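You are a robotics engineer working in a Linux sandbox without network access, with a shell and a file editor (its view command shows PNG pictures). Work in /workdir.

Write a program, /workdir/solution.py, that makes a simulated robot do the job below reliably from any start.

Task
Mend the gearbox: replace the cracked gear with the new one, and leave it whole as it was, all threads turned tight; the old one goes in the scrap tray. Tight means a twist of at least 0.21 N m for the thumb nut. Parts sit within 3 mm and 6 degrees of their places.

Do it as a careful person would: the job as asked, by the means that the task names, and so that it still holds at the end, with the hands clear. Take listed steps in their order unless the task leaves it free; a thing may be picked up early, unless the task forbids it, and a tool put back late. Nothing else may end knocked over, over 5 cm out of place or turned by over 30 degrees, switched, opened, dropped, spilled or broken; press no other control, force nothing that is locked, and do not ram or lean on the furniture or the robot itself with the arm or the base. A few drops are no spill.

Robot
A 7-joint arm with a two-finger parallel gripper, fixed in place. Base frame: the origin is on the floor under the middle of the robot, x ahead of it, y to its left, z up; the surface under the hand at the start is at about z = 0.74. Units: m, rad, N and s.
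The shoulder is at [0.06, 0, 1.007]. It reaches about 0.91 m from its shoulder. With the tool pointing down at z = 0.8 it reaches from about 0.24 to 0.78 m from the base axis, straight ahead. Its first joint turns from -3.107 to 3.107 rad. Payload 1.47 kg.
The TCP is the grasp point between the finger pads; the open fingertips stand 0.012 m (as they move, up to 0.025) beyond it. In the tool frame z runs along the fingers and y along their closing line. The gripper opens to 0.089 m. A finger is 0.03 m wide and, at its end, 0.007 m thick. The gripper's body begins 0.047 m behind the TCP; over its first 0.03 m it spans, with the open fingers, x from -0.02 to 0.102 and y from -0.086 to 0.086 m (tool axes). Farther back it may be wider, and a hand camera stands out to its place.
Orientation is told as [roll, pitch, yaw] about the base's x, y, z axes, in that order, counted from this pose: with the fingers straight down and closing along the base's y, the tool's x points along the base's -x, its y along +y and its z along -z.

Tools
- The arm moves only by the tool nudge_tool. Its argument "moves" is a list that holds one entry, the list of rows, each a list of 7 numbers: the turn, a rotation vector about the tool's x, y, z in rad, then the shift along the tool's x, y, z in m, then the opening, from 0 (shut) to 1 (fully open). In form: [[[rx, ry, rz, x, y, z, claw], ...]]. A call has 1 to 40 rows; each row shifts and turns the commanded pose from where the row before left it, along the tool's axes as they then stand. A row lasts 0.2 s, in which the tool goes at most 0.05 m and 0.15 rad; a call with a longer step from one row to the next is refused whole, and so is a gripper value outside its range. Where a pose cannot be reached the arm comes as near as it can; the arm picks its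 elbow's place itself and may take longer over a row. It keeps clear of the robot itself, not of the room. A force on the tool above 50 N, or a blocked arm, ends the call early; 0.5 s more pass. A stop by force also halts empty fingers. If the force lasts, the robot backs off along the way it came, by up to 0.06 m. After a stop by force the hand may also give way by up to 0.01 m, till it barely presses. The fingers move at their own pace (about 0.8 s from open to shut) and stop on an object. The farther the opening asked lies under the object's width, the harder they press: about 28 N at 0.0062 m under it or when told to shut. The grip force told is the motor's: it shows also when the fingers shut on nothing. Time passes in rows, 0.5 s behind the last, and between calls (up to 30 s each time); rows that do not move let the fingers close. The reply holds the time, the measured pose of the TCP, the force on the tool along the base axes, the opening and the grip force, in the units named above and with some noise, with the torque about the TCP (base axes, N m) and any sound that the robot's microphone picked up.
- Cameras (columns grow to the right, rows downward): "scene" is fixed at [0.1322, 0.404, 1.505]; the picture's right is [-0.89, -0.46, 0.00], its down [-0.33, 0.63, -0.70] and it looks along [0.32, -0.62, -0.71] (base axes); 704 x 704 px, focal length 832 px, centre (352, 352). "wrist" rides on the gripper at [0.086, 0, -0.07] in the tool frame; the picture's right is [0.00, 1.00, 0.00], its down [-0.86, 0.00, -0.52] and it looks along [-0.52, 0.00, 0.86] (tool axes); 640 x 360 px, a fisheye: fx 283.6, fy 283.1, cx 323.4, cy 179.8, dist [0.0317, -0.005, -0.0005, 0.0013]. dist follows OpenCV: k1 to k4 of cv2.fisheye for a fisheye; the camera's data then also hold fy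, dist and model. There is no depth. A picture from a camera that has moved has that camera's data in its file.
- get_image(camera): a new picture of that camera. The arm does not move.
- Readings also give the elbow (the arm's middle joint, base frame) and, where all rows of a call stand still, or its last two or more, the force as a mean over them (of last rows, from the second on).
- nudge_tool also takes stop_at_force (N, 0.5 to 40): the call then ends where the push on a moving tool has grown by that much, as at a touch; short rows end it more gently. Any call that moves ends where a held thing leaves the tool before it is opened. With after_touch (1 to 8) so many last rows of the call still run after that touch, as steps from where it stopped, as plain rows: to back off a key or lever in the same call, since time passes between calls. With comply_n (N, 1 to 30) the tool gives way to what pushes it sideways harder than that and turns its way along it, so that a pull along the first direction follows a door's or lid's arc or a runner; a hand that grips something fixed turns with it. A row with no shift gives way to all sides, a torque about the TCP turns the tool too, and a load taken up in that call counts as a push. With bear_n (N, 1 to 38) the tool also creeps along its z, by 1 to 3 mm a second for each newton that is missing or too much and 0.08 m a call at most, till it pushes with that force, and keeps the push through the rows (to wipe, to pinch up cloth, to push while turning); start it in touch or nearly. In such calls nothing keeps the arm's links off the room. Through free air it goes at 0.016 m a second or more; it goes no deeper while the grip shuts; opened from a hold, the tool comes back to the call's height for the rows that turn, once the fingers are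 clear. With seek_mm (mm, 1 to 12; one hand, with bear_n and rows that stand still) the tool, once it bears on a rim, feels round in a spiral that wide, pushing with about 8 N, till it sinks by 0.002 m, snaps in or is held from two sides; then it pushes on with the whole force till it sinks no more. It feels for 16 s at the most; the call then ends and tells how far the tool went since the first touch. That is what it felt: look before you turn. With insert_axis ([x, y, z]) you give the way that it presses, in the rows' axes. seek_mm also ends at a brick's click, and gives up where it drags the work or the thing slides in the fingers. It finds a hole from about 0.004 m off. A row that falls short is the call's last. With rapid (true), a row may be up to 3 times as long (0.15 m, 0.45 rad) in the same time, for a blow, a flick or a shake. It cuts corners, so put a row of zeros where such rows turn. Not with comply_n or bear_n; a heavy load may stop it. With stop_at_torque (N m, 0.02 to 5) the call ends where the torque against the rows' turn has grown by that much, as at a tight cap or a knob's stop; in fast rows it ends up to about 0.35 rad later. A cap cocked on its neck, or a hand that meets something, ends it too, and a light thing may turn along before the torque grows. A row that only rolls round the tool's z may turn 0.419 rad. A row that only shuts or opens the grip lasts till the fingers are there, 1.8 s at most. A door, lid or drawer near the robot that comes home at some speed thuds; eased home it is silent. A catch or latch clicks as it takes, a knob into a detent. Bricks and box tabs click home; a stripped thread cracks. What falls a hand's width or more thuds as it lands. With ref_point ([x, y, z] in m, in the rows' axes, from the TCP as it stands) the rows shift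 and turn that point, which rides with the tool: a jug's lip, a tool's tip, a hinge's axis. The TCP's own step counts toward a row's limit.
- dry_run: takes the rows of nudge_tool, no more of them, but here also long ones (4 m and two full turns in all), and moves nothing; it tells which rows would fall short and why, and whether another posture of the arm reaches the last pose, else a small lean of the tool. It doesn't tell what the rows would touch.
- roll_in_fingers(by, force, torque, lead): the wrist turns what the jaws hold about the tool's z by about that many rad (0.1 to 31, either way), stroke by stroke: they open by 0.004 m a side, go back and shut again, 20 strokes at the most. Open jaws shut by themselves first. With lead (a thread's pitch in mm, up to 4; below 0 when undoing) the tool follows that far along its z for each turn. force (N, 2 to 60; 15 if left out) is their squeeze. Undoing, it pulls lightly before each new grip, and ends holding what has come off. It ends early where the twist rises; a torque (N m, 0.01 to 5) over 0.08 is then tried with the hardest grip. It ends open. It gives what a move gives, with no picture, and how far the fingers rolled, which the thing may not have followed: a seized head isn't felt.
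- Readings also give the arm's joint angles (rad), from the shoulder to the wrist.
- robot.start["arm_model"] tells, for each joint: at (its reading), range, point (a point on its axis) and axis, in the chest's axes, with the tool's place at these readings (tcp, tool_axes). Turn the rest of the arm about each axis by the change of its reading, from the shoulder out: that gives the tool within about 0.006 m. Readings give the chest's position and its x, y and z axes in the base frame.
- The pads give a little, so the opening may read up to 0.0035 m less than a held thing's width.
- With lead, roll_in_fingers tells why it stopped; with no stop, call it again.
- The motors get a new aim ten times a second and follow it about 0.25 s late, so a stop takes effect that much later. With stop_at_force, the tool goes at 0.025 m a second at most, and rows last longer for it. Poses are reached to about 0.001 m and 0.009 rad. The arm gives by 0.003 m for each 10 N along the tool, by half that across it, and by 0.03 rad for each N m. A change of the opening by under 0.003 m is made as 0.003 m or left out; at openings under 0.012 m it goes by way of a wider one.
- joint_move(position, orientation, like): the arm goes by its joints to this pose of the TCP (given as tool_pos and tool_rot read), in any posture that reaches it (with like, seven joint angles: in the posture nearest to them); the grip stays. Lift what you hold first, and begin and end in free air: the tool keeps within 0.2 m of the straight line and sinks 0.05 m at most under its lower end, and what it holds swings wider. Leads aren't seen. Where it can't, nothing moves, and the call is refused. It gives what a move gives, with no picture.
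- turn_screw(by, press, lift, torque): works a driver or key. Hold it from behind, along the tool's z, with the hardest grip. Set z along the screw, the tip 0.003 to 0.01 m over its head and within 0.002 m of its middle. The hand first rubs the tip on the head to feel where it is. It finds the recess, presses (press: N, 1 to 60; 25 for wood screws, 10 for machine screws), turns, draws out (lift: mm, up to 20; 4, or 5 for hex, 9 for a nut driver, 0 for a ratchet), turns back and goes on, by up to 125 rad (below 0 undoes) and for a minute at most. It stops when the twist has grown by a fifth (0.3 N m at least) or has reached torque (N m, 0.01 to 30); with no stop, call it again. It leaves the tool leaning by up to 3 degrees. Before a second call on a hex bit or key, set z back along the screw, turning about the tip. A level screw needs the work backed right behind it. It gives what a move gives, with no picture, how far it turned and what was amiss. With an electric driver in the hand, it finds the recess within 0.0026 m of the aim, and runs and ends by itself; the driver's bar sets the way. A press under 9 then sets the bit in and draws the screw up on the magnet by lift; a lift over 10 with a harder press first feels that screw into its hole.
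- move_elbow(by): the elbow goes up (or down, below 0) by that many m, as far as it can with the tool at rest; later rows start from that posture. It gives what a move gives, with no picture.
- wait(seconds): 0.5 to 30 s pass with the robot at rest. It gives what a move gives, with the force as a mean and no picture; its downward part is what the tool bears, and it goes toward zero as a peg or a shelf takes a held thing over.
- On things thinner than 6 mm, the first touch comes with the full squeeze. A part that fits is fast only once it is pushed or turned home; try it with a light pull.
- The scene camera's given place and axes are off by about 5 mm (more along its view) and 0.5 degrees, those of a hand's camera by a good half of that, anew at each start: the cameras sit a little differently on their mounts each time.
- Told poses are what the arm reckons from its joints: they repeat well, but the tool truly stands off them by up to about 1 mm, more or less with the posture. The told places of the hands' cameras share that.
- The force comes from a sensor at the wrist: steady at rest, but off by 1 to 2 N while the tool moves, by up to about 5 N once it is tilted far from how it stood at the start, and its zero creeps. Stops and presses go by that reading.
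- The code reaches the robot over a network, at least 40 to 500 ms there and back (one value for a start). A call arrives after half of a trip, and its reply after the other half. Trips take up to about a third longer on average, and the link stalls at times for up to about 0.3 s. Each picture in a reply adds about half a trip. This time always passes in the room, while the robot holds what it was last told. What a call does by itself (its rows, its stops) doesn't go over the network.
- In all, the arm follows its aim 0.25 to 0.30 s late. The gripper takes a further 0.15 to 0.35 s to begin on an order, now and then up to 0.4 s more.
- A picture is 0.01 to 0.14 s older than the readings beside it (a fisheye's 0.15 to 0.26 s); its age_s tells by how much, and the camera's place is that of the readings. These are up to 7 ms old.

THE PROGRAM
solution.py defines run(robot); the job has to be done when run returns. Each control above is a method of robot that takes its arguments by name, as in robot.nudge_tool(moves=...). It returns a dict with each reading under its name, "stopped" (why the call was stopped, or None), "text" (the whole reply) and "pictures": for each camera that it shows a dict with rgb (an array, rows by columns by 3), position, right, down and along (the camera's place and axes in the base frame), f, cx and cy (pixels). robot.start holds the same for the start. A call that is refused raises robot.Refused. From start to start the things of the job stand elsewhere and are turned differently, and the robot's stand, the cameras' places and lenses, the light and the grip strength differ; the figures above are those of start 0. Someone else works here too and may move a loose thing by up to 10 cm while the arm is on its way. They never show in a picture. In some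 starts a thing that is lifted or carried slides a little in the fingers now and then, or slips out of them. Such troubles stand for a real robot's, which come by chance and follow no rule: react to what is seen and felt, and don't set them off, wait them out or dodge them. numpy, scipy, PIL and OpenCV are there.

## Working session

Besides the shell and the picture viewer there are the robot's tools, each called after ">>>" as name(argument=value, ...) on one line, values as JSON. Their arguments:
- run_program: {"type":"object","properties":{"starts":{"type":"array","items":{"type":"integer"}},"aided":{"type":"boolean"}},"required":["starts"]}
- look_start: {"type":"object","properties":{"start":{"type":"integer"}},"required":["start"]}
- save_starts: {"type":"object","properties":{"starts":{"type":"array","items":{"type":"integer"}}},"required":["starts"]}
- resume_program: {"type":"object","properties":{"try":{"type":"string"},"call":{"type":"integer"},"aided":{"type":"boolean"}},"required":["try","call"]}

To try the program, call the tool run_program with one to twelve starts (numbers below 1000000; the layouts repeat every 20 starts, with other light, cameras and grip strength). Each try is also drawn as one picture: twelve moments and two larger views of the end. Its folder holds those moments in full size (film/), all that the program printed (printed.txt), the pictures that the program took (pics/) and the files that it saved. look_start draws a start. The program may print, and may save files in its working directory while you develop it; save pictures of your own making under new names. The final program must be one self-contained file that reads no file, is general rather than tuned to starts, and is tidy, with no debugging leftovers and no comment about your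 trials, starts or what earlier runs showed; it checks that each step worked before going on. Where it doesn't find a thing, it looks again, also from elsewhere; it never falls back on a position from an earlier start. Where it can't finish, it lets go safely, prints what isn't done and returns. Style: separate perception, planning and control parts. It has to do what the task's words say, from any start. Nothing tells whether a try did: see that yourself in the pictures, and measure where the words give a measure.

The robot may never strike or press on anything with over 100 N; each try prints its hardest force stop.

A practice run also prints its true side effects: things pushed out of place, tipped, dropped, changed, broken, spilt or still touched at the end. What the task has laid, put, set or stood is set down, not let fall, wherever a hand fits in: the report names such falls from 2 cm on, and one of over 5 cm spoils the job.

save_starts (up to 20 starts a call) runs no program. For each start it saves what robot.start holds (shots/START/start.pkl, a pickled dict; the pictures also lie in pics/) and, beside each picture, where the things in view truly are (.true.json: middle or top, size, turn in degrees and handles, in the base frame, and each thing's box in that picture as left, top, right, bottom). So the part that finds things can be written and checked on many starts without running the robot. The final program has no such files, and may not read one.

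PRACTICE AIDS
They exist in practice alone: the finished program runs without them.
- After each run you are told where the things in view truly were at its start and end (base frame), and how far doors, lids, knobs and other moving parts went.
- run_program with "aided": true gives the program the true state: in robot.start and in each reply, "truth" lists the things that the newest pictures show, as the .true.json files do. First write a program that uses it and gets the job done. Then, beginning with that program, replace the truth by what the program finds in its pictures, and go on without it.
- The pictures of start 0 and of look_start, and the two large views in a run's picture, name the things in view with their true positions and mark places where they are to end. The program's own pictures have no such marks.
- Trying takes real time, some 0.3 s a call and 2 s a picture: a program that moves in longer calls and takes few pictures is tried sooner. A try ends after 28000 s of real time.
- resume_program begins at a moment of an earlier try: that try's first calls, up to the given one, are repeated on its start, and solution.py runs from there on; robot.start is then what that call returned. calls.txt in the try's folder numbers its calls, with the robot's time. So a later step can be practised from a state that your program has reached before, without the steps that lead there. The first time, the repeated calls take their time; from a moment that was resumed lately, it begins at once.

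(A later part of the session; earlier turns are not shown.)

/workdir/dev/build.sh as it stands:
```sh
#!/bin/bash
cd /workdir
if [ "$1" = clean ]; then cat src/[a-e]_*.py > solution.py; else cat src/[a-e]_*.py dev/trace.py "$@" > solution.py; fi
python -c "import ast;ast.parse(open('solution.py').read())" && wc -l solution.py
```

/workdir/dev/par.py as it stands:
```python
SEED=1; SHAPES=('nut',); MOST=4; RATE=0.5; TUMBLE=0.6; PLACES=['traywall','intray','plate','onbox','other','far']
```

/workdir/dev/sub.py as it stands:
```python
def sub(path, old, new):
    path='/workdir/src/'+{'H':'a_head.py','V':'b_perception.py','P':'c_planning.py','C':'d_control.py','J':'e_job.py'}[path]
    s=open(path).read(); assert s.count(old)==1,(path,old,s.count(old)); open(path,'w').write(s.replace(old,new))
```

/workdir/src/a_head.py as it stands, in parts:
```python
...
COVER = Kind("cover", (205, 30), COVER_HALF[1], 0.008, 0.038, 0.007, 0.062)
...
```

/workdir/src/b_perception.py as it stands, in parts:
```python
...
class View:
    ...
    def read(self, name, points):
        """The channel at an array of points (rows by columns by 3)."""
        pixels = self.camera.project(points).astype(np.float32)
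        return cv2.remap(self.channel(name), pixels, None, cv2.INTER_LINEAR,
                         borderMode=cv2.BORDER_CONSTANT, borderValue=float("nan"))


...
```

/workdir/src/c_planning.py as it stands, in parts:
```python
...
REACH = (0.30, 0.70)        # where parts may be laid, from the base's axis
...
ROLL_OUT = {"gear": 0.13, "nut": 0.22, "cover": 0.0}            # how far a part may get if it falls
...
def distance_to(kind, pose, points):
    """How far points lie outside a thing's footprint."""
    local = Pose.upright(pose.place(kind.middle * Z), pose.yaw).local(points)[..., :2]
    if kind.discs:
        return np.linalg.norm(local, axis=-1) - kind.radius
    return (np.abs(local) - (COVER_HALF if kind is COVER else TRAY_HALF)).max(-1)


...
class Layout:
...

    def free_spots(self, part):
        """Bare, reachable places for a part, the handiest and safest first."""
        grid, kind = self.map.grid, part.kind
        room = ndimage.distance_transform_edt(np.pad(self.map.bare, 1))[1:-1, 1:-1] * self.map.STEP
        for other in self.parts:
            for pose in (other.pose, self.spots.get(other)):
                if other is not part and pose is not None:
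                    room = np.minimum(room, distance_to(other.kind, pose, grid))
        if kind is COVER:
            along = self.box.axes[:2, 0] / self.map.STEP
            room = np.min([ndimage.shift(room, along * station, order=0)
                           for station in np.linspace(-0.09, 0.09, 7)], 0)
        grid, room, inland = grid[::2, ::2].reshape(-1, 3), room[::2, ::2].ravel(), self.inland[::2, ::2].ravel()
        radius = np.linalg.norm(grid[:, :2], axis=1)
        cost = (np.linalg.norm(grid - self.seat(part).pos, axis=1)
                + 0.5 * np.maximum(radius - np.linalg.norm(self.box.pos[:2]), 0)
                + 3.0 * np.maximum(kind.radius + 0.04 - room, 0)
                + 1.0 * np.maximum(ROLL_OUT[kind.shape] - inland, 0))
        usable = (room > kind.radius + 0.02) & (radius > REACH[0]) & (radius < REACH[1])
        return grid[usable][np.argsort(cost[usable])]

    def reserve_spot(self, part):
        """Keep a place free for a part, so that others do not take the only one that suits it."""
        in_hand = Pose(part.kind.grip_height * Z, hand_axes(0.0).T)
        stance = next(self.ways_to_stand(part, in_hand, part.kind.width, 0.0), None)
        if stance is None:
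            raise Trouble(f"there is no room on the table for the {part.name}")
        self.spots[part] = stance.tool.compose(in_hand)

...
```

View /tmp/p.png

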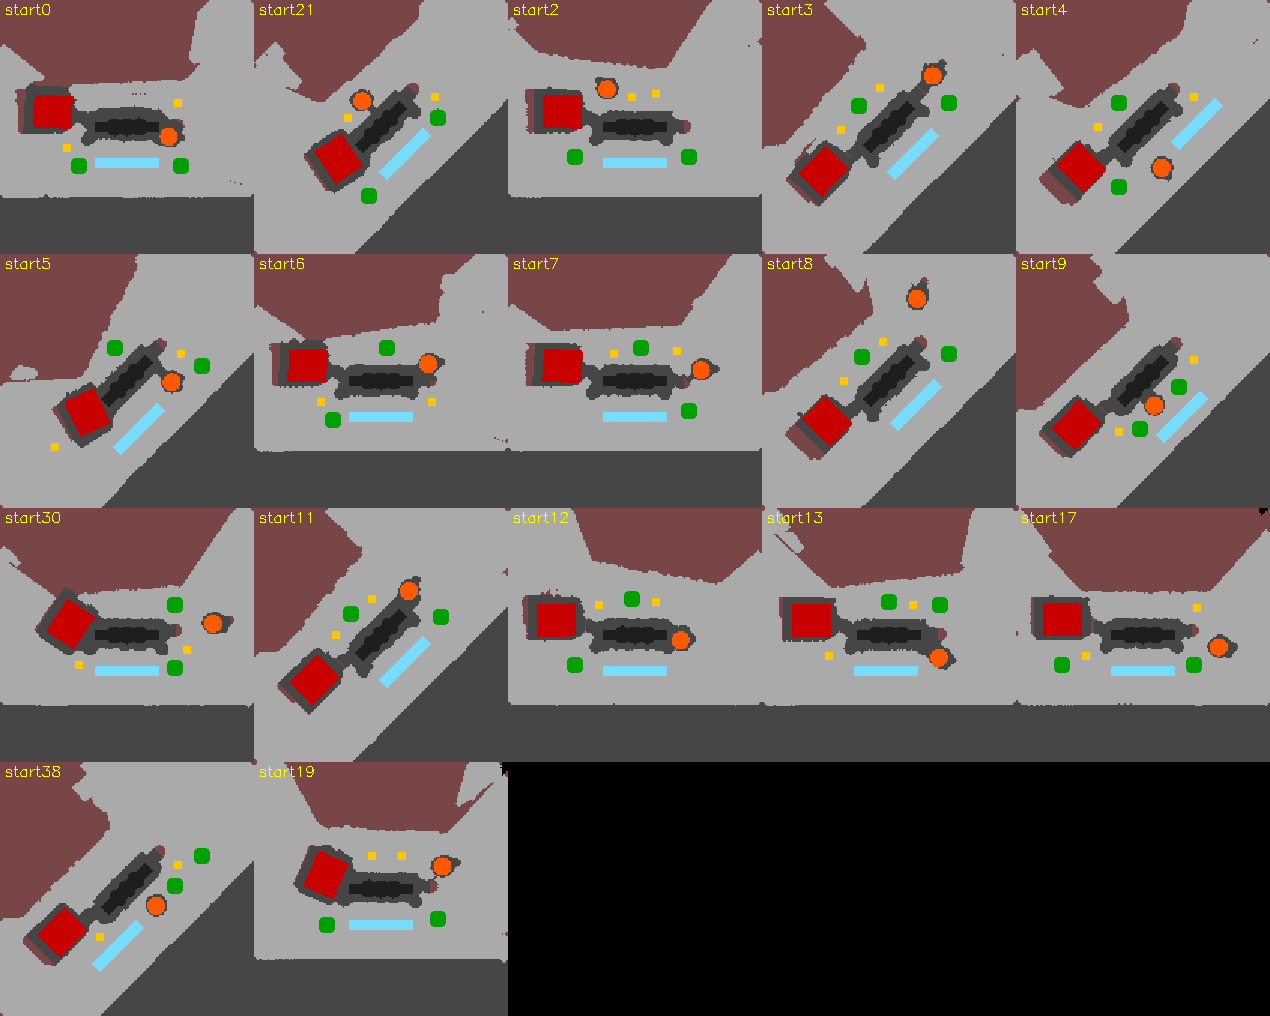

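```bash
cd /workdir && python - <<'EOF'
exec(open('/workdir/dev/sub.py').read())
s=open('/workdir/src/c_planning.py').read()
a=s.index('    def free_spots('); b=s.index('    def reserve_spot(')
s=s[:a]+'''    def room_for(self, part):
        """For each cell, how far a part's middle line would be from anything else if it lay there."""
        room = ndimage.distance_transform_edt(np.pad(self.map.bare, 1))[1:-1, 1:-1] * self.map.STEP
        for other in self.parts:
            for pose in (other.pose, self.spots.get(other)):
                if other is not part and pose is not None:
                    room = np.minimum(room, distance_to(other.kind, pose, self.map.grid))
        if part.kind is not COVER:
            return room
        along = self.box.axes[:2, 0] / self.map.STEP
        return np.min([ndimage.shift(room, along * station, order=0) for station in np.linspace(-0.09, 0.09, 7)], 0)

    def free_spots(self, part):
        """Bare, reachable places for a part, the best first: near, roomy, and safe if it falls on the way."""
        kind, seat = part.kind, self.seat(part).pos
        grid, room, inland = (cells[::2, ::2] for cells in (self.map.grid, self.room_for(part), self.inland))
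        radius = np.linalg.norm(grid[..., :2], axis=-1)
        crossed = sum(distance_to(other.kind, other.pose, (grid + seat) / 2) < 0.01
                      for other in self.parts if other is not part and not other.mounted)
        cost = (np.linalg.norm(grid - seat, axis=-1) + 0.1 * crossed
                + 0.5 * np.maximum(radius - np.linalg.norm(self.box.pos[:2]), 0)
                + 3.0 * np.maximum(kind.radius + 0.04 - room, 0)
                + np.maximum(ROLL_OUT[kind.shape] - inland, 0))
        usable = (room > kind.radius + 0.02) & (radius > REACH[0]) & (radius < REACH[1])
        return grid[usable][np.argsort(cost[usable])]

'''+s[b:]
open('/workdir/src/c_planning.py','w').write(s)
EOF
ORDER='(kit.cover,*kit.nuts,kit.green,kit.blue)' python dev/spots.py
echo "SEED=2; SHAPES=('nut','gear'); MOST=4; RATE=0.25; TUMBLE=0.5; PLACES=['traywall','intray','plate','onbox','other','far']" > dev/par.py; dev/build.sh dev/par.py dev/inject2.py
```

```text
2091 solution.py
```

View /tmp/p.png

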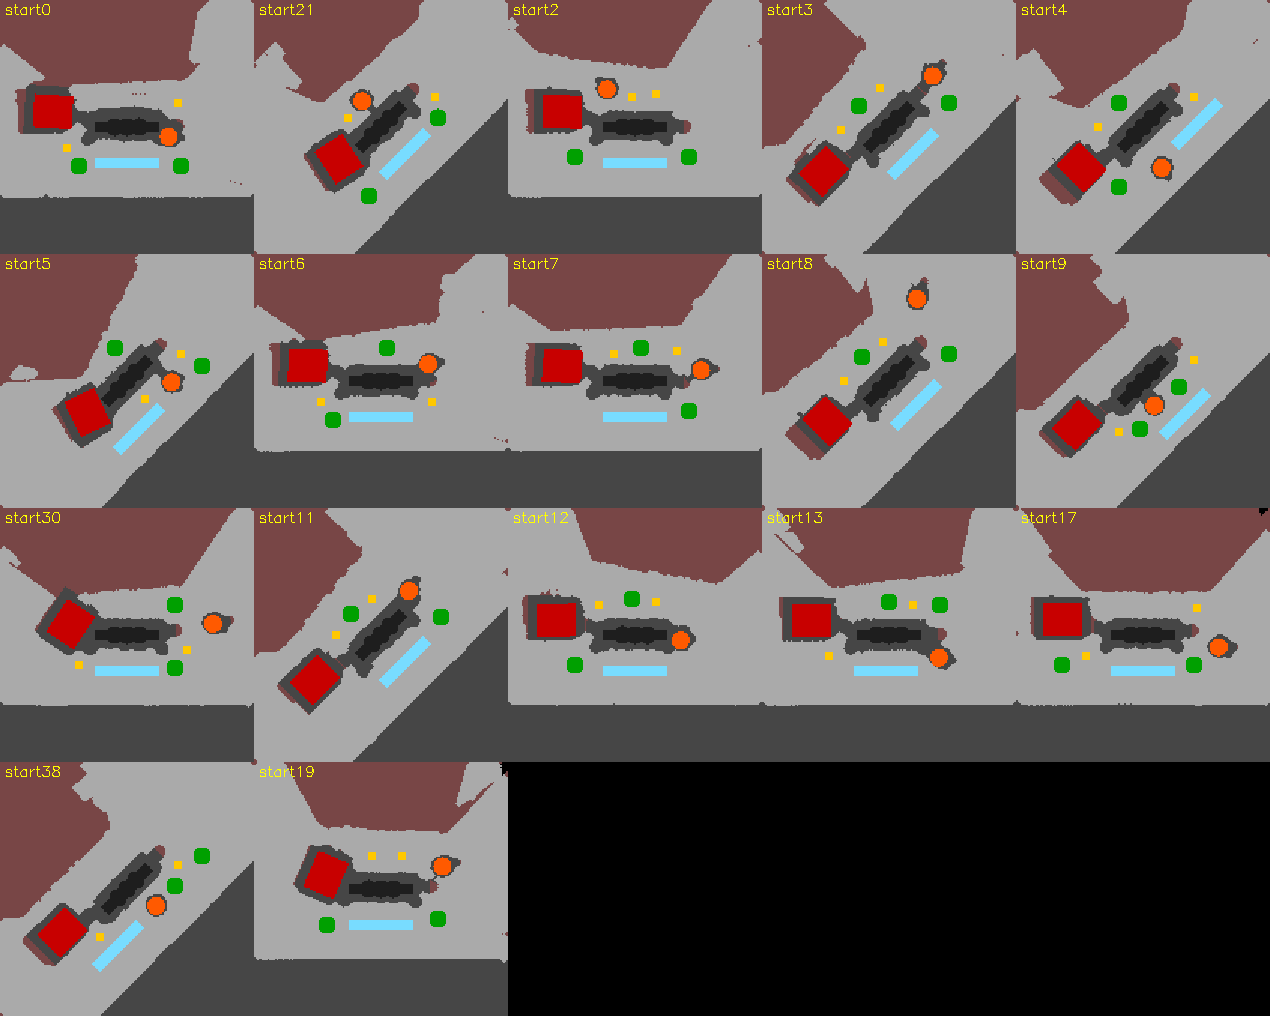

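>>> run_program(starts=[0,3,7,9,11,12], aided=true)

```text
start 0: the program ran to its end; ended at 1594 s after 833 calls; force stops 0; side effects: none; picture: runs/025_start0/film.png
truly, at the start (base frame, m): new gear middle [0.445, -0.3, 0.762], turned -83.0 degrees; blue gear middle [0.478, -0.16, 0.784], turned -90.0 degrees; green gear middle [0.478, -0.202, 0.789], turned -90.0 degrees; acrylic cover middle [0.478, -0.16, 0.806], turned -90.0 degrees; thumb nut middle [0.478, -0.068, 0.818], turned -90.0 degrees; thumb nut middle [0.478, -0.252, 0.818], turned -90.0 degrees; cracked gear middle [0.478, -0.118, 0.779], turned -90.0 degrees; scrap tray top [0.528, 0.1, 0.744], turned -90.0 degrees; gearbox leaflet middle [0.726, -0.135, 0.873], turned -88.0 degrees; scrap tray middle [0.528, 0.1, 0.755], turned -90.0 degrees
truly, at the end (base frame, m): new gear middle [0.478, -0.118, 0.779], turned -71.0 degrees; blue gear middle [0.478, -0.16, 0.784], turned 116.0 degrees; green gear middle [0.478, -0.202, 0.789], turned 148.0 degrees; acrylic cover middle [0.478, -0.16, 0.806], turned -90.0 degrees; thumb nut middle [0.478, -0.068, 0.818], turned -66.0 degrees; thumb nut middle [0.478, -0.252, 0.818], turned 159.0 degrees; cracked gear middle [0.528, 0.1, 0.766], turned 146.0 degrees; scrap tray top [0.528, 0.103, 0.744], turned -89.0 degrees; scrap tray middle [0.528, 0.103, 0.755], turned -89.0 degrees; gearbox leaflet middle [0.727, -0.135, 0.873], turned -88.0 degrees
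inject blue gear intray 
Trouble at 'fit the blue gear': it slipped out of the fingers
Trouble at 'fit the blue gear': the cracked gear is nowhere to be seen
inject green gear far 
Trouble at 'fit the green gear': it slipped out of the fingers
inject nut at the green gear traywall tumble
Trouble at 'screw on the nut at the green gear': it slipped out of the fingers
inject cracked gear onbox 
Trouble at 'see that the cracked gear is still in the tray': it slipped out of the fingers
The gearbox is mended.
clock 1593.3 calls 833 pics 115

start 3: the program ran to its end; ended at 1086 s after 637 calls; force stops 0; side effects: gb scrap was pushed out of place; picture: runs/025_start3/film.png
truly, at the start (base frame, m): new gear middle [0.621, 0.149, 0.762], turned -47.0 degrees; blue gear middle [0.451, 0.296, 0.784], turned -45.0 degrees; green gear middle [0.481, 0.266, 0.789], turned -45.0 degrees; acrylic cover middle [0.451, 0.296, 0.806], turned -45.0 degrees; thumb nut middle [0.386, 0.361, 0.818], turned -45.0 degrees; thumb nut middle [0.516, 0.231, 0.818], turned -45.0 degrees; cracked gear middle [0.422, 0.325, 0.779], turned -45.0 degrees; scrap tray top [0.303, 0.515, 0.744], turned -45.0 degrees
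truly, at the end (base frame, m): new gear middle [0.422, 0.325, 0.779], turned -14.0 degrees; blue gear middle [0.451, 0.296, 0.784], turned -45.0 degrees; green gear middle [0.481, 0.266, 0.789], turned -45.0 degrees; acrylic cover middle [0.451, 0.296, 0.806], turned -45.0 degrees; thumb nut middle [0.462, 0.445, 0.749], turned 97.0 degrees; thumb nut middle [0.311, 0.605, 0.752], turned 108.0 degrees; cracked gear middle [0.33, 0.257, 0.762], turned -60.0 degrees; scrap tray top [0.3, 0.658, 0.744], turned -46.0 degrees; scrap tray middle [0.3, 0.658, 0.755], turned -46.0 degrees; gearbox leaflet middle [0.622, 0.587, 0.873], turned -40.0 degrees; reel of wire middle [0.274, 0.996, 0.762], turned 9.0 degrees
inject nut at the new gear far 
Trouble at 'take off the nut at the new gear': it slipped out of the fingers
inject nut at the green gear intray tumble
Trouble at 'screw on the nut at the green gear': it slipped out of the fingers
Trouble at 'screw on the nut at the green gear': the nut at the green gear cannot be set upright
Trouble at 'screw on the nut at the green gear': the hand cannot get there
Trouble at 'screw on the nut at the green gear': the hand cannot get there
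Trouble at 'screw on the nut at the green gear': the hand cannot get there
Trouble at 'screw on the nut at the green gear': the hand cannot get there
Trouble at 'screw on the nut at the green gear': the hand cannot get there
Trouble at 'screw on the nut at the green gear': the hand cannot get there
Trouble at 'screw on the nut at the green gear': the hand cannot get there
Not done: screw on the nut at the green gear; screw on the nut at the new gear; see that the cracked gear is still in the tray
clock 1086.0 calls 637 pics 103

start 7: the program ran to its end; ended at 2054 s after 1107 calls; force stops 0; side effects: none; picture: runs/025_start7/film.png
truly, at the start (base frame, m): new gear middle [0.514, -0.431, 0.762], turned -42.0 degrees; blue gear middle [0.478, -0.21, 0.784], turned -90.0 degrees; green gear middle [0.478, -0.252, 0.789], turned -90.0 degrees; acrylic cover middle [0.478, -0.21, 0.806], turned -90.0 degrees; thumb nut middle [0.478, -0.118, 0.818], turned -90.0 degrees; thumb nut middle [0.478, -0.302, 0.818], turned -90.0 degrees; cracked gear middle [0.478, -0.168, 0.779], turned -90.0 degrees; scrap tray top [0.528, 0.05, 0.744], turned -90.0 degrees; scrap tray middle [0.528, 0.05, 0.755], turned -90.0 degrees; gearbox leaflet middle [0.753, -0.142, 0.873], turned -88.0 degrees
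truly, at the end (base frame, m): new gear middle [0.478, -0.168, 0.779], turned -13.0 degrees; blue gear middle [0.478, -0.21, 0.784], turned -11.0 degrees; green gear middle [0.478, -0.252, 0.789], turned -35.0 degrees; acrylic cover middle [0.478, -0.211, 0.806], turned -90.0 degrees; thumb nut middle [0.478, -0.118, 0.818], turned -63.0 degrees; thumb nut middle [0.478, -0.302, 0.818], turned 24.0 degrees; cracked gear middle [0.525, 0.052, 0.766], turned -149.0 degrees; scrap tray top [0.524, 0.051, 0.744], turned -90.0 degrees; scrap tray middle [0.524, 0.051, 0.755], turned -90.0 degrees; gearbox leaflet middle [0.753, -0.142, 0.873], turned -88.0 degrees
inject green gear far tumble
Trouble at 'take off the green gear': it slipped out of the fingers
inject cracked gear onbox 
Trouble at 'put the cracked gear in the tray': it slipped out of the fingers
inject cracked gear other 
Trouble at 'put the cracked gear in the tray': it slipped out of the fingers
inject blue gear intray tumble
Trouble at 'fit the blue gear': it slipped out of the fingers
Trouble at 'fit the blue gear': the cracked gear could not be pinned down
Trouble at 'fit the blue gear': the cracked gear could not be pinned down
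Trouble at 'fit the blue gear': the fingers shut to 0.026 m, not 0.018 m
Trouble at 'fit the blue gear': the cracked gear could not be pinned down
The gearbox is mended.
clock 2053.2 calls 1107 pics 249

start 9: the program ran to its end; ended at 1398 s after 674 calls; force stops 0; side effects: none; picture: runs/025_start9/film.png
truly, at the start (base frame, m): new gear middle [0.475, 0.292, 0.762], turned 120.0 degrees; blue gear middle [0.557, 0.331, 0.784], turned -45.0 degrees; green gear middle [0.587, 0.302, 0.789], turned -45.0 degrees; acrylic cover middle [0.557, 0.331, 0.806], turned -45.0 degrees; thumb nut middle [0.492, 0.396, 0.818], turned -45.0 degrees; thumb nut middle [0.622, 0.266, 0.818], turned -45.0 degrees; cracked gear middle [0.528, 0.361, 0.779], turned -45.0 degrees; scrap tray top [0.409, 0.55, 0.744], turned -45.0 degrees
truly, at the end (base frame, m): new gear middle [0.528, 0.361, 0.779], turned 120.0 degrees; blue gear middle [0.557, 0.331, 0.784], turned -161.0 degrees; green gear middle [0.587, 0.301, 0.789], turned 30.0 degrees; acrylic cover middle [0.558, 0.331, 0.806], turned -45.0 degrees; thumb nut middle [0.492, 0.396, 0.818], turned -20.0 degrees; thumb nut middle [0.622, 0.266, 0.818], turned 165.0 degrees; cracked gear middle [0.411, 0.551, 0.766], turned -5.0 degrees; scrap tray top [0.411, 0.551, 0.744], turned -44.0 degrees; scrap tray middle [0.411, 0.551, 0.755], turned -44.0 degrees; gearbox leaflet middle [0.682, 0.6, 0.873], turned -47.0 degrees
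inject blue gear intray 
Trouble at 'take off the blue gear': it slipped out of the fingers
inject nut at the green gear intray tumble
Trouble at 'screw on the nut at the green gear': it slipped out of the fingers
Trouble at 'screw on the nut at the green gear': the hand cannot get there
Trouble at 'screw on the nut at the green gear': the hand cannot get there
Trouble at 'screw on the nut at the green gear': the hand cannot get there
inject nut at the green gear traywall tumble
Trouble at 'screw on the nut at the green gear': it slipped out of the fingers
The gearbox is mended.
clock 1396.4 calls 674 pics 97

start 11: the program ran to its end; ended at 963 s after 520 calls; force stops 0; side effects: none; picture: runs/025_start11/film.png
truly, at the start (base frame, m): new gear middle [0.632, 0.167, 0.762], turned 59.0 degrees; blue gear middle [0.486, 0.26, 0.784], turned -45.0 degrees; green gear middle [0.516, 0.231, 0.789], turned -45.0 degrees; acrylic cover middle [0.486, 0.26, 0.806], turned -45.0 degrees; thumb nut middle [0.421, 0.325, 0.818], turned -45.0 degrees; thumb nut middle [0.552, 0.195, 0.818], turned -45.0 degrees; cracked gear middle [0.457, 0.29, 0.779], turned -45.0 degrees; scrap tray top [0.338, 0.479, 0.744], turned -45.0 degrees; scrap tray middle [0.338, 0.479, 0.755], turned -45.0 degrees
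truly, at the end (base frame, m): new gear middle [0.457, 0.29, 0.779], turned 74.0 degrees; blue gear middle [0.486, 0.26, 0.784], turned -58.0 degrees; green gear middle [0.516, 0.231, 0.789], turned -135.0 degrees; acrylic cover middle [0.487, 0.26, 0.806], turned -45.0 degrees; thumb nut middle [0.421, 0.325, 0.818], turned 26.0 degrees; thumb nut middle [0.552, 0.195, 0.818], turned -115.0 degrees; cracked gear middle [0.335, 0.475, 0.766], turned -15.0 degrees; scrap tray top [0.337, 0.478, 0.744], turned -45.0 degrees; scrap tray middle [0.337, 0.478, 0.755], turned -45.0 degrees; gearbox leaflet middle [0.661, 0.537, 0.873], turned -40.0 degrees
inject nut at the green gear traywall tumble
Trouble at 'take off the nut at the green gear': it slipped out of the fingers
inject green gear far tumble
Trouble at 'take off the green gear': it slipped out of the fingers
The gearbox is mended.
clock 962.0 calls 520 pics 65

start 12: the program ran to its end; ended at 1309 s after 593 calls; force stops 0; side effects: none; picture: runs/025_start12/film.png
truly, at the start (base frame, m): new gear middle [0.46, -0.262, 0.762], turned 134.0 degrees; blue gear middle [0.478, -0.11, 0.784], turned -90.0 degrees; green gear middle [0.478, -0.152, 0.789], turned -90.0 degrees; acrylic cover middle [0.478, -0.11, 0.806], turned -90.0 degrees; thumb nut middle [0.478, -0.018, 0.818], turned -90.0 degrees; thumb nut middle [0.478, -0.202, 0.818], turned -90.0 degrees; cracked gear middle [0.478, -0.068, 0.779], turned -90.0 degrees; scrap tray top [0.528, 0.15, 0.744], turned -90.0 degrees; scrap tray middle [0.528, 0.15, 0.755], turned -90.0 degrees
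truly, at the end (base frame, m): new gear middle [0.478, -0.068, 0.779], turned 147.0 degrees; blue gear middle [0.478, -0.11, 0.784], turned 88.0 degrees; green gear middle [0.478, -0.152, 0.789], turned 118.0 degrees; acrylic cover middle [0.478, -0.11, 0.806], turned -90.0 degrees; thumb nut middle [0.478, -0.018, 0.818], turned -60.0 degrees; thumb nut middle [0.478, -0.202, 0.818], turned 110.0 degrees; cracked gear middle [0.532, 0.15, 0.766], turned -60.0 degrees; scrap tray top [0.528, 0.15, 0.744], turned -90.0 degrees; scrap tray middle [0.528, 0.15, 0.755], turned -90.0 degrees; gearbox leaflet middle [0.784, -0.199, 0.873], turned -99.0 degrees
inject blue gear other 
Trouble at 'take off the blue gear': it slipped out of the fingers
inject green gear traywall tumble
Trouble at 'fit the green gear': it slipped out of the fingers
inject nut at the green gear onbox 
Trouble at 'screw on the nut at the green gear': it slipped out of the fingers
The gearbox is mended.
clock 1307.5 calls 593 pics 76
```

```bash
cd /workdir && cp -r src bak/src_v2c && python dev/rec.py 025_start3 | awk '/intray/{f=1} f' | grep -v "stop\|!!" | head -44 | cut -c1-110; echo; python dev/rec.py 025_start9 | awk '/nut at the green gear intray/{f=1} f' | grep -v "stop" | head -30 | cut -c1-110
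```

```text
830 INJECT nut at the green gear intray lean 0.95
863   pics 47 true ([0.462, 0.445, 0.749], 0)
865     found None
866     > search_fallen(nut at the green gear, [0.4356, 0.4086, 0.848])
885     found P([313.1, 459.2, 760.4] 0.681 t164.5)
898   pics 53 true ([0.313, 0.459, 0.752], 180)
904     found P([308.9, 450.4, 746.5] 1.174 t34.1)
915     > pick_up(cracked gear, 1.8447)
935     > park()
938       S([331.1, 255.5, 793.3] y8.12 l0.00 w0.018)
959   pics 58 true ([0.313, 0.459, 0.752], 180)
965     found P([308.8, 450.6, 746.2] 1.151 t31.1)
972     > drag(nut at the green gear, [0.0, 0.03, 0.0])
992   pics 61 true ([0.314, 0.487, 0.752], 180)
998     found P([311.2, 478.1, 746.6] 1.309 t33.6)
1005     > drag(nut at the green gear, [0.0, 0.03, 0.0])
1026   pics 64 true ([0.316, 0.515, 0.752], 180)
1032     found P([308.3, 507.3, 750.6] 0.947 t44.5)
1039     > drag(nut at the green gear, [-0.0078, 0.029, 0.0])
1058   pics 67 true ([0.315, 0.521, 0.752], 180)
1064     found P([309.1, 512.3, 751.1] 1.109 t44.5)
1071     > drag(nut at the green gear, [0.0, 0.03, 0.0])
1091   pics 70 true ([0.316, 0.532, 0.752], 180)
1097     found P([313.4, 521.5, 749.6] 1.443 t44.5)
1104     > drag(nut at the green gear, [0.0, 0.03, 0.0])
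1124   pics 73 true ([0.317, 0.56, 0.752], 180)
1130     found P([311.5, 553.3, 745.4] 0.900 t26.6)
1137     > drag(nut at the green gear, [-0.015, 0.026, 0.0])
1158   pics 76 true ([0.312, 0.574, 0.752], 180)
1164     found P([308.4, 565.9, 745.9] 1.157 t29.1)
1171     > drag(nut at the green gear, [-0.0078, 0.029, 0.0])
1198   pics 79 true ([0.308, 0.592, 0.752], 180)
1204     found P([302.9, 586.1, 745.2] 0.858 t25.3)
1211     > seize(nut at the green gear, [])
1232   pics 82 true ([0.308, 0.592, 0.752], 180)
1235     found P([306.4, 584.1, 745.6] 1.418 t28.5)
1242     > seize(nut at the green gear, [])
1263   pics 85 true ([0.308, 0.592, 0.752], 180)
1266     found P([305.0, 585.2, 744.6] 1.289 t25.3)
1273     > seize(nut at the green gear, [])
1294   pics 88 true ([0.308, 0.592, 0.752], 180)
1297     found P([306.3, 584.6, 745.0] 1.442 t26.8)
1304     > seize(nut at the green gear, [])
1325   pics 91 true ([0.308, 0.592, 0.752], 180)

788 INJECT nut at the green gear intray lean 0.90
801     !! Slipped('it slipped out of the fingers')
821   pics 42 true ([0.398, 0.421, 0.749], 0)
823     found None
824     > search_fallen(nut at the green gear, [0.4375, 0.4226, 0.8481])
844     found P([391.5, 557.3, 762.0] -2.420 t78.4)
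857   pics 48 true ([0.375, 0.564, 0.756], 46)
861     found P([385.9, 568.0, 761.4] -1.923 t62.4)
872     > pick_up(cracked gear, 1.8794)
892     > park()
895       S([386.1, 341.1, 792.5] y2.88 l0.00 w0.018)
916   pics 53 true ([0.383, 0.557, 0.753], 0)
922     found P([379.6, 552.2, 745.5] 1.019 t22.4)
929     > seize(nut at the green gear, [])
931     !! Trouble('the hand cannot get there')
950   pics 56 true ([0.383, 0.557, 0.753], 0)
956     found P([380.0, 553.4, 744.8] 0.950 t19.1)
963     > seize(nut at the green gear, [])
965     !! Trouble('the hand cannot get there')
984   pics 59 true ([0.383, 0.557, 0.753], 0)
990     found P([380.6, 551.9, 745.1] 1.152 t20.2)
997     > seize(nut at the green gear, [])
999     !! Trouble('the hand cannot get there')
1018   pics 62 true ([0.383, 0.557, 0.753], 0)
1024     found P([378.5, 554.1, 743.7] 0.407 t17.2)
1031     > seize(nut at the green gear, [S([380.1, 554.8, 773.0] y3.55 l-0.30 w
1037       S([380.1, 554.8, 773.0] y3.55 l-0.30 w0.029)
1044     > park()
1048       S([621.2, 166.6, 768.1] y2.35 l0.00 w0.029)
1071   pics 65 true ([0.631, 0.157, 0.749], 0)
```

```bash
cd /workdir; wc -l src/*.py; cat dev/build.sh; cat src/a_head.py; ls runs | tail -8
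```

```text
  144 src/a_head.py
  541 src/b_perception.py
  377 src/c_planning.py
  390 src/d_control.py
  519 src/e_job.py
 1971 total
#!/bin/bash
cd /workdir
if [ "$1" = clean ]; then cat src/[a-e]_*.py > solution.py; else cat src/[a-e]_*.py dev/trace.py "$@" > solution.py; fi
python -c "import ast;ast.parse(open('solution.py').read())" && wc -l solution.py
"""Mend the gearbox: swap its cracked gear for the new one and close it up again.

The file has five parts: the things of the job, perception, planning, control and the job itself.
Lengths are in metres and angles in radians; places are in the base frame unless said otherwise.
"""
from dataclasses import dataclass, field
from itertools import combinations, islice, product

import cv2
import numpy as np
from scipy import ndimage, optimize
from scipy.spatial import ConvexHull
from scipy.spatial.transform import Rotation

# ======================================================================================
# The things of the job
# ======================================================================================

X, Y, Z = np.eye(3)

NOMINAL_TABLE = 0.74        # the true height is felt before the work begins
STUD_STATION = 0.092        # the studs, along the box from its middle
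SHAFT_PITCH = 0.042
STUD_TOP = 0.082            # heights over the table
SHAFT_TOP = 0.068
PLATE_TOP = 0.016
PLATE_HALF = (0.112, 0.036)
THREAD_PITCH = 0.00125
TEETH = 22
WHEEL_TOP = 0.008           # a gear's big wheel, over the gear's foot
BORE = 0.0043               # radius of the holes in gears, nuts and cover
COVER_HALF = (0.106, 0.019)
COVER_HOLES = (-STUD_STATION, -SHAFT_PITCH, 0.0, SHAFT_PITCH, STUD_STATION)
TRAY_HALF = (0.065, 0.055)
TRAY_FLOOR = 0.004

FULL_OPENING = 0.089
FINGERTIP = 0.0245          # beyond the TCP, with the fingers half open or less
FINGER_HALF = 0.015         # half a finger's width


@dataclass(frozen=True)
class Kind:
    """What is known of a sort of thing before it is seen."""
    shape: str
    hue: tuple              # middle and half width, in degrees
    radius: float
    height: float
    width: float = 0.0      # between the fingers
    depth: float = 0.0      # how far the fingertips go below its top
    seat: float = 0.0       # its foot over the table, when it sits in the gearbox
    discs: tuple = ()       # a round thing's body: radius, from and to height; the widest first

    @property
    def middle(self):
        """The height of the middle of its widest part."""
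        return sum(self.discs[0][1:]) / 2 if self.discs else self.height / 2

    @property
    def post(self):
        """The top of the shaft or studs that it goes on, over the table."""
        return SHAFT_TOP if self.shape == "gear" else STUD_TOP

    @property
    def grip_height(self):
        """The TCP over the thing's foot while it is held."""
        return self.height - self.depth + FINGERTIP


def gear_kind(hue, height, depth, seat, pinion=True):
    discs = [(0.028, 0.0, WHEEL_TOP), (0.009, WHEEL_TOP, height)] + [(0.015, WHEEL_TOP, 0.02)] * pinion
    return Kind("gear", hue, 0.030, height, 0.0175, depth, seat, tuple(discs))


GREEN = gear_kind((137, 20), 0.024, 0.012, 0.037, pinion=False)
BLUE = gear_kind((226, 15), 0.034, 0.012, 0.027)
CRACKED = gear_kind((24, 4), 0.044, 0.016, 0.017)
NEW = gear_kind((12, 3), 0.044, 0.016, 0.017)
NUT = Kind("nut", (41, 12), 0.0148, 0.017, 0.029, 0.013, 0.070, ((0.0146, 0.006, 0.017), (0.0085, 0.0, 0.006)))
COVER = Kind("cover", (205, 30), COVER_HALF[1], 0.008, 0.038, 0.007, 0.062)
TRAY = Kind("tray", (-1, 3), TRAY_HALF[1], 0.030)


def turn_about(axis, angle):
    return Rotation.from_rotvec(np.multiply.outer(angle, axis)).as_matrix()


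def wrap(angle, period=2 * np.pi):
    return (angle + period / 2) % period - period / 2


def flat_distance(a, b):
    return float(np.hypot(a[0] - b[0], a[1] - b[1]))


@dataclass(frozen=True)
class Pose:
    """A frame. A thing's frame stands in the middle of its foot, with z up through it."""
    pos: np.ndarray
    axes: np.ndarray = field(default_factory=lambda: np.eye(3))

    @classmethod
    def upright(cls, pos, yaw=0.0):
        return cls(np.array(pos, float), turn_about(Z, yaw))

    @property
    def yaw(self):
        return float(np.arctan2(self.axes[1, 0], self.axes[0, 0]))

    @property
    def tilt(self):
        return float(np.arccos(np.clip(self.axes[2, 2], -1, 1)))

    def place(self, points):
        return self.pos + np.asarray(points, float) @ self.axes.T

    def local(self, points):
        return (np.asarray(points, float) - self.pos) @ self.axes

    def compose(self, inner):
        return Pose(self.place(inner.pos), self.axes @ inner.axes)

    def relative(self, other):
        return Pose(self.local(other.pos), self.axes.T @ other.axes)


@dataclass(eq=False)
class Part:
    """One loose thing, where it was last known to be, and its station along the box."""
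    name: str
    kind: Kind
    station: float = 0.0
    pose: Pose = None
    mounted: bool = False
    astray: bool = False    # it may have fallen or been knocked, and has to be found anew


class Trouble(Exception):
    """A step did not work."""


class Slipped(Trouble):
    """The thing in the hand has left it."""

024_start4
024_start5
025_start0
025_start11
025_start12
025_start3
025_start7
025_start9
```

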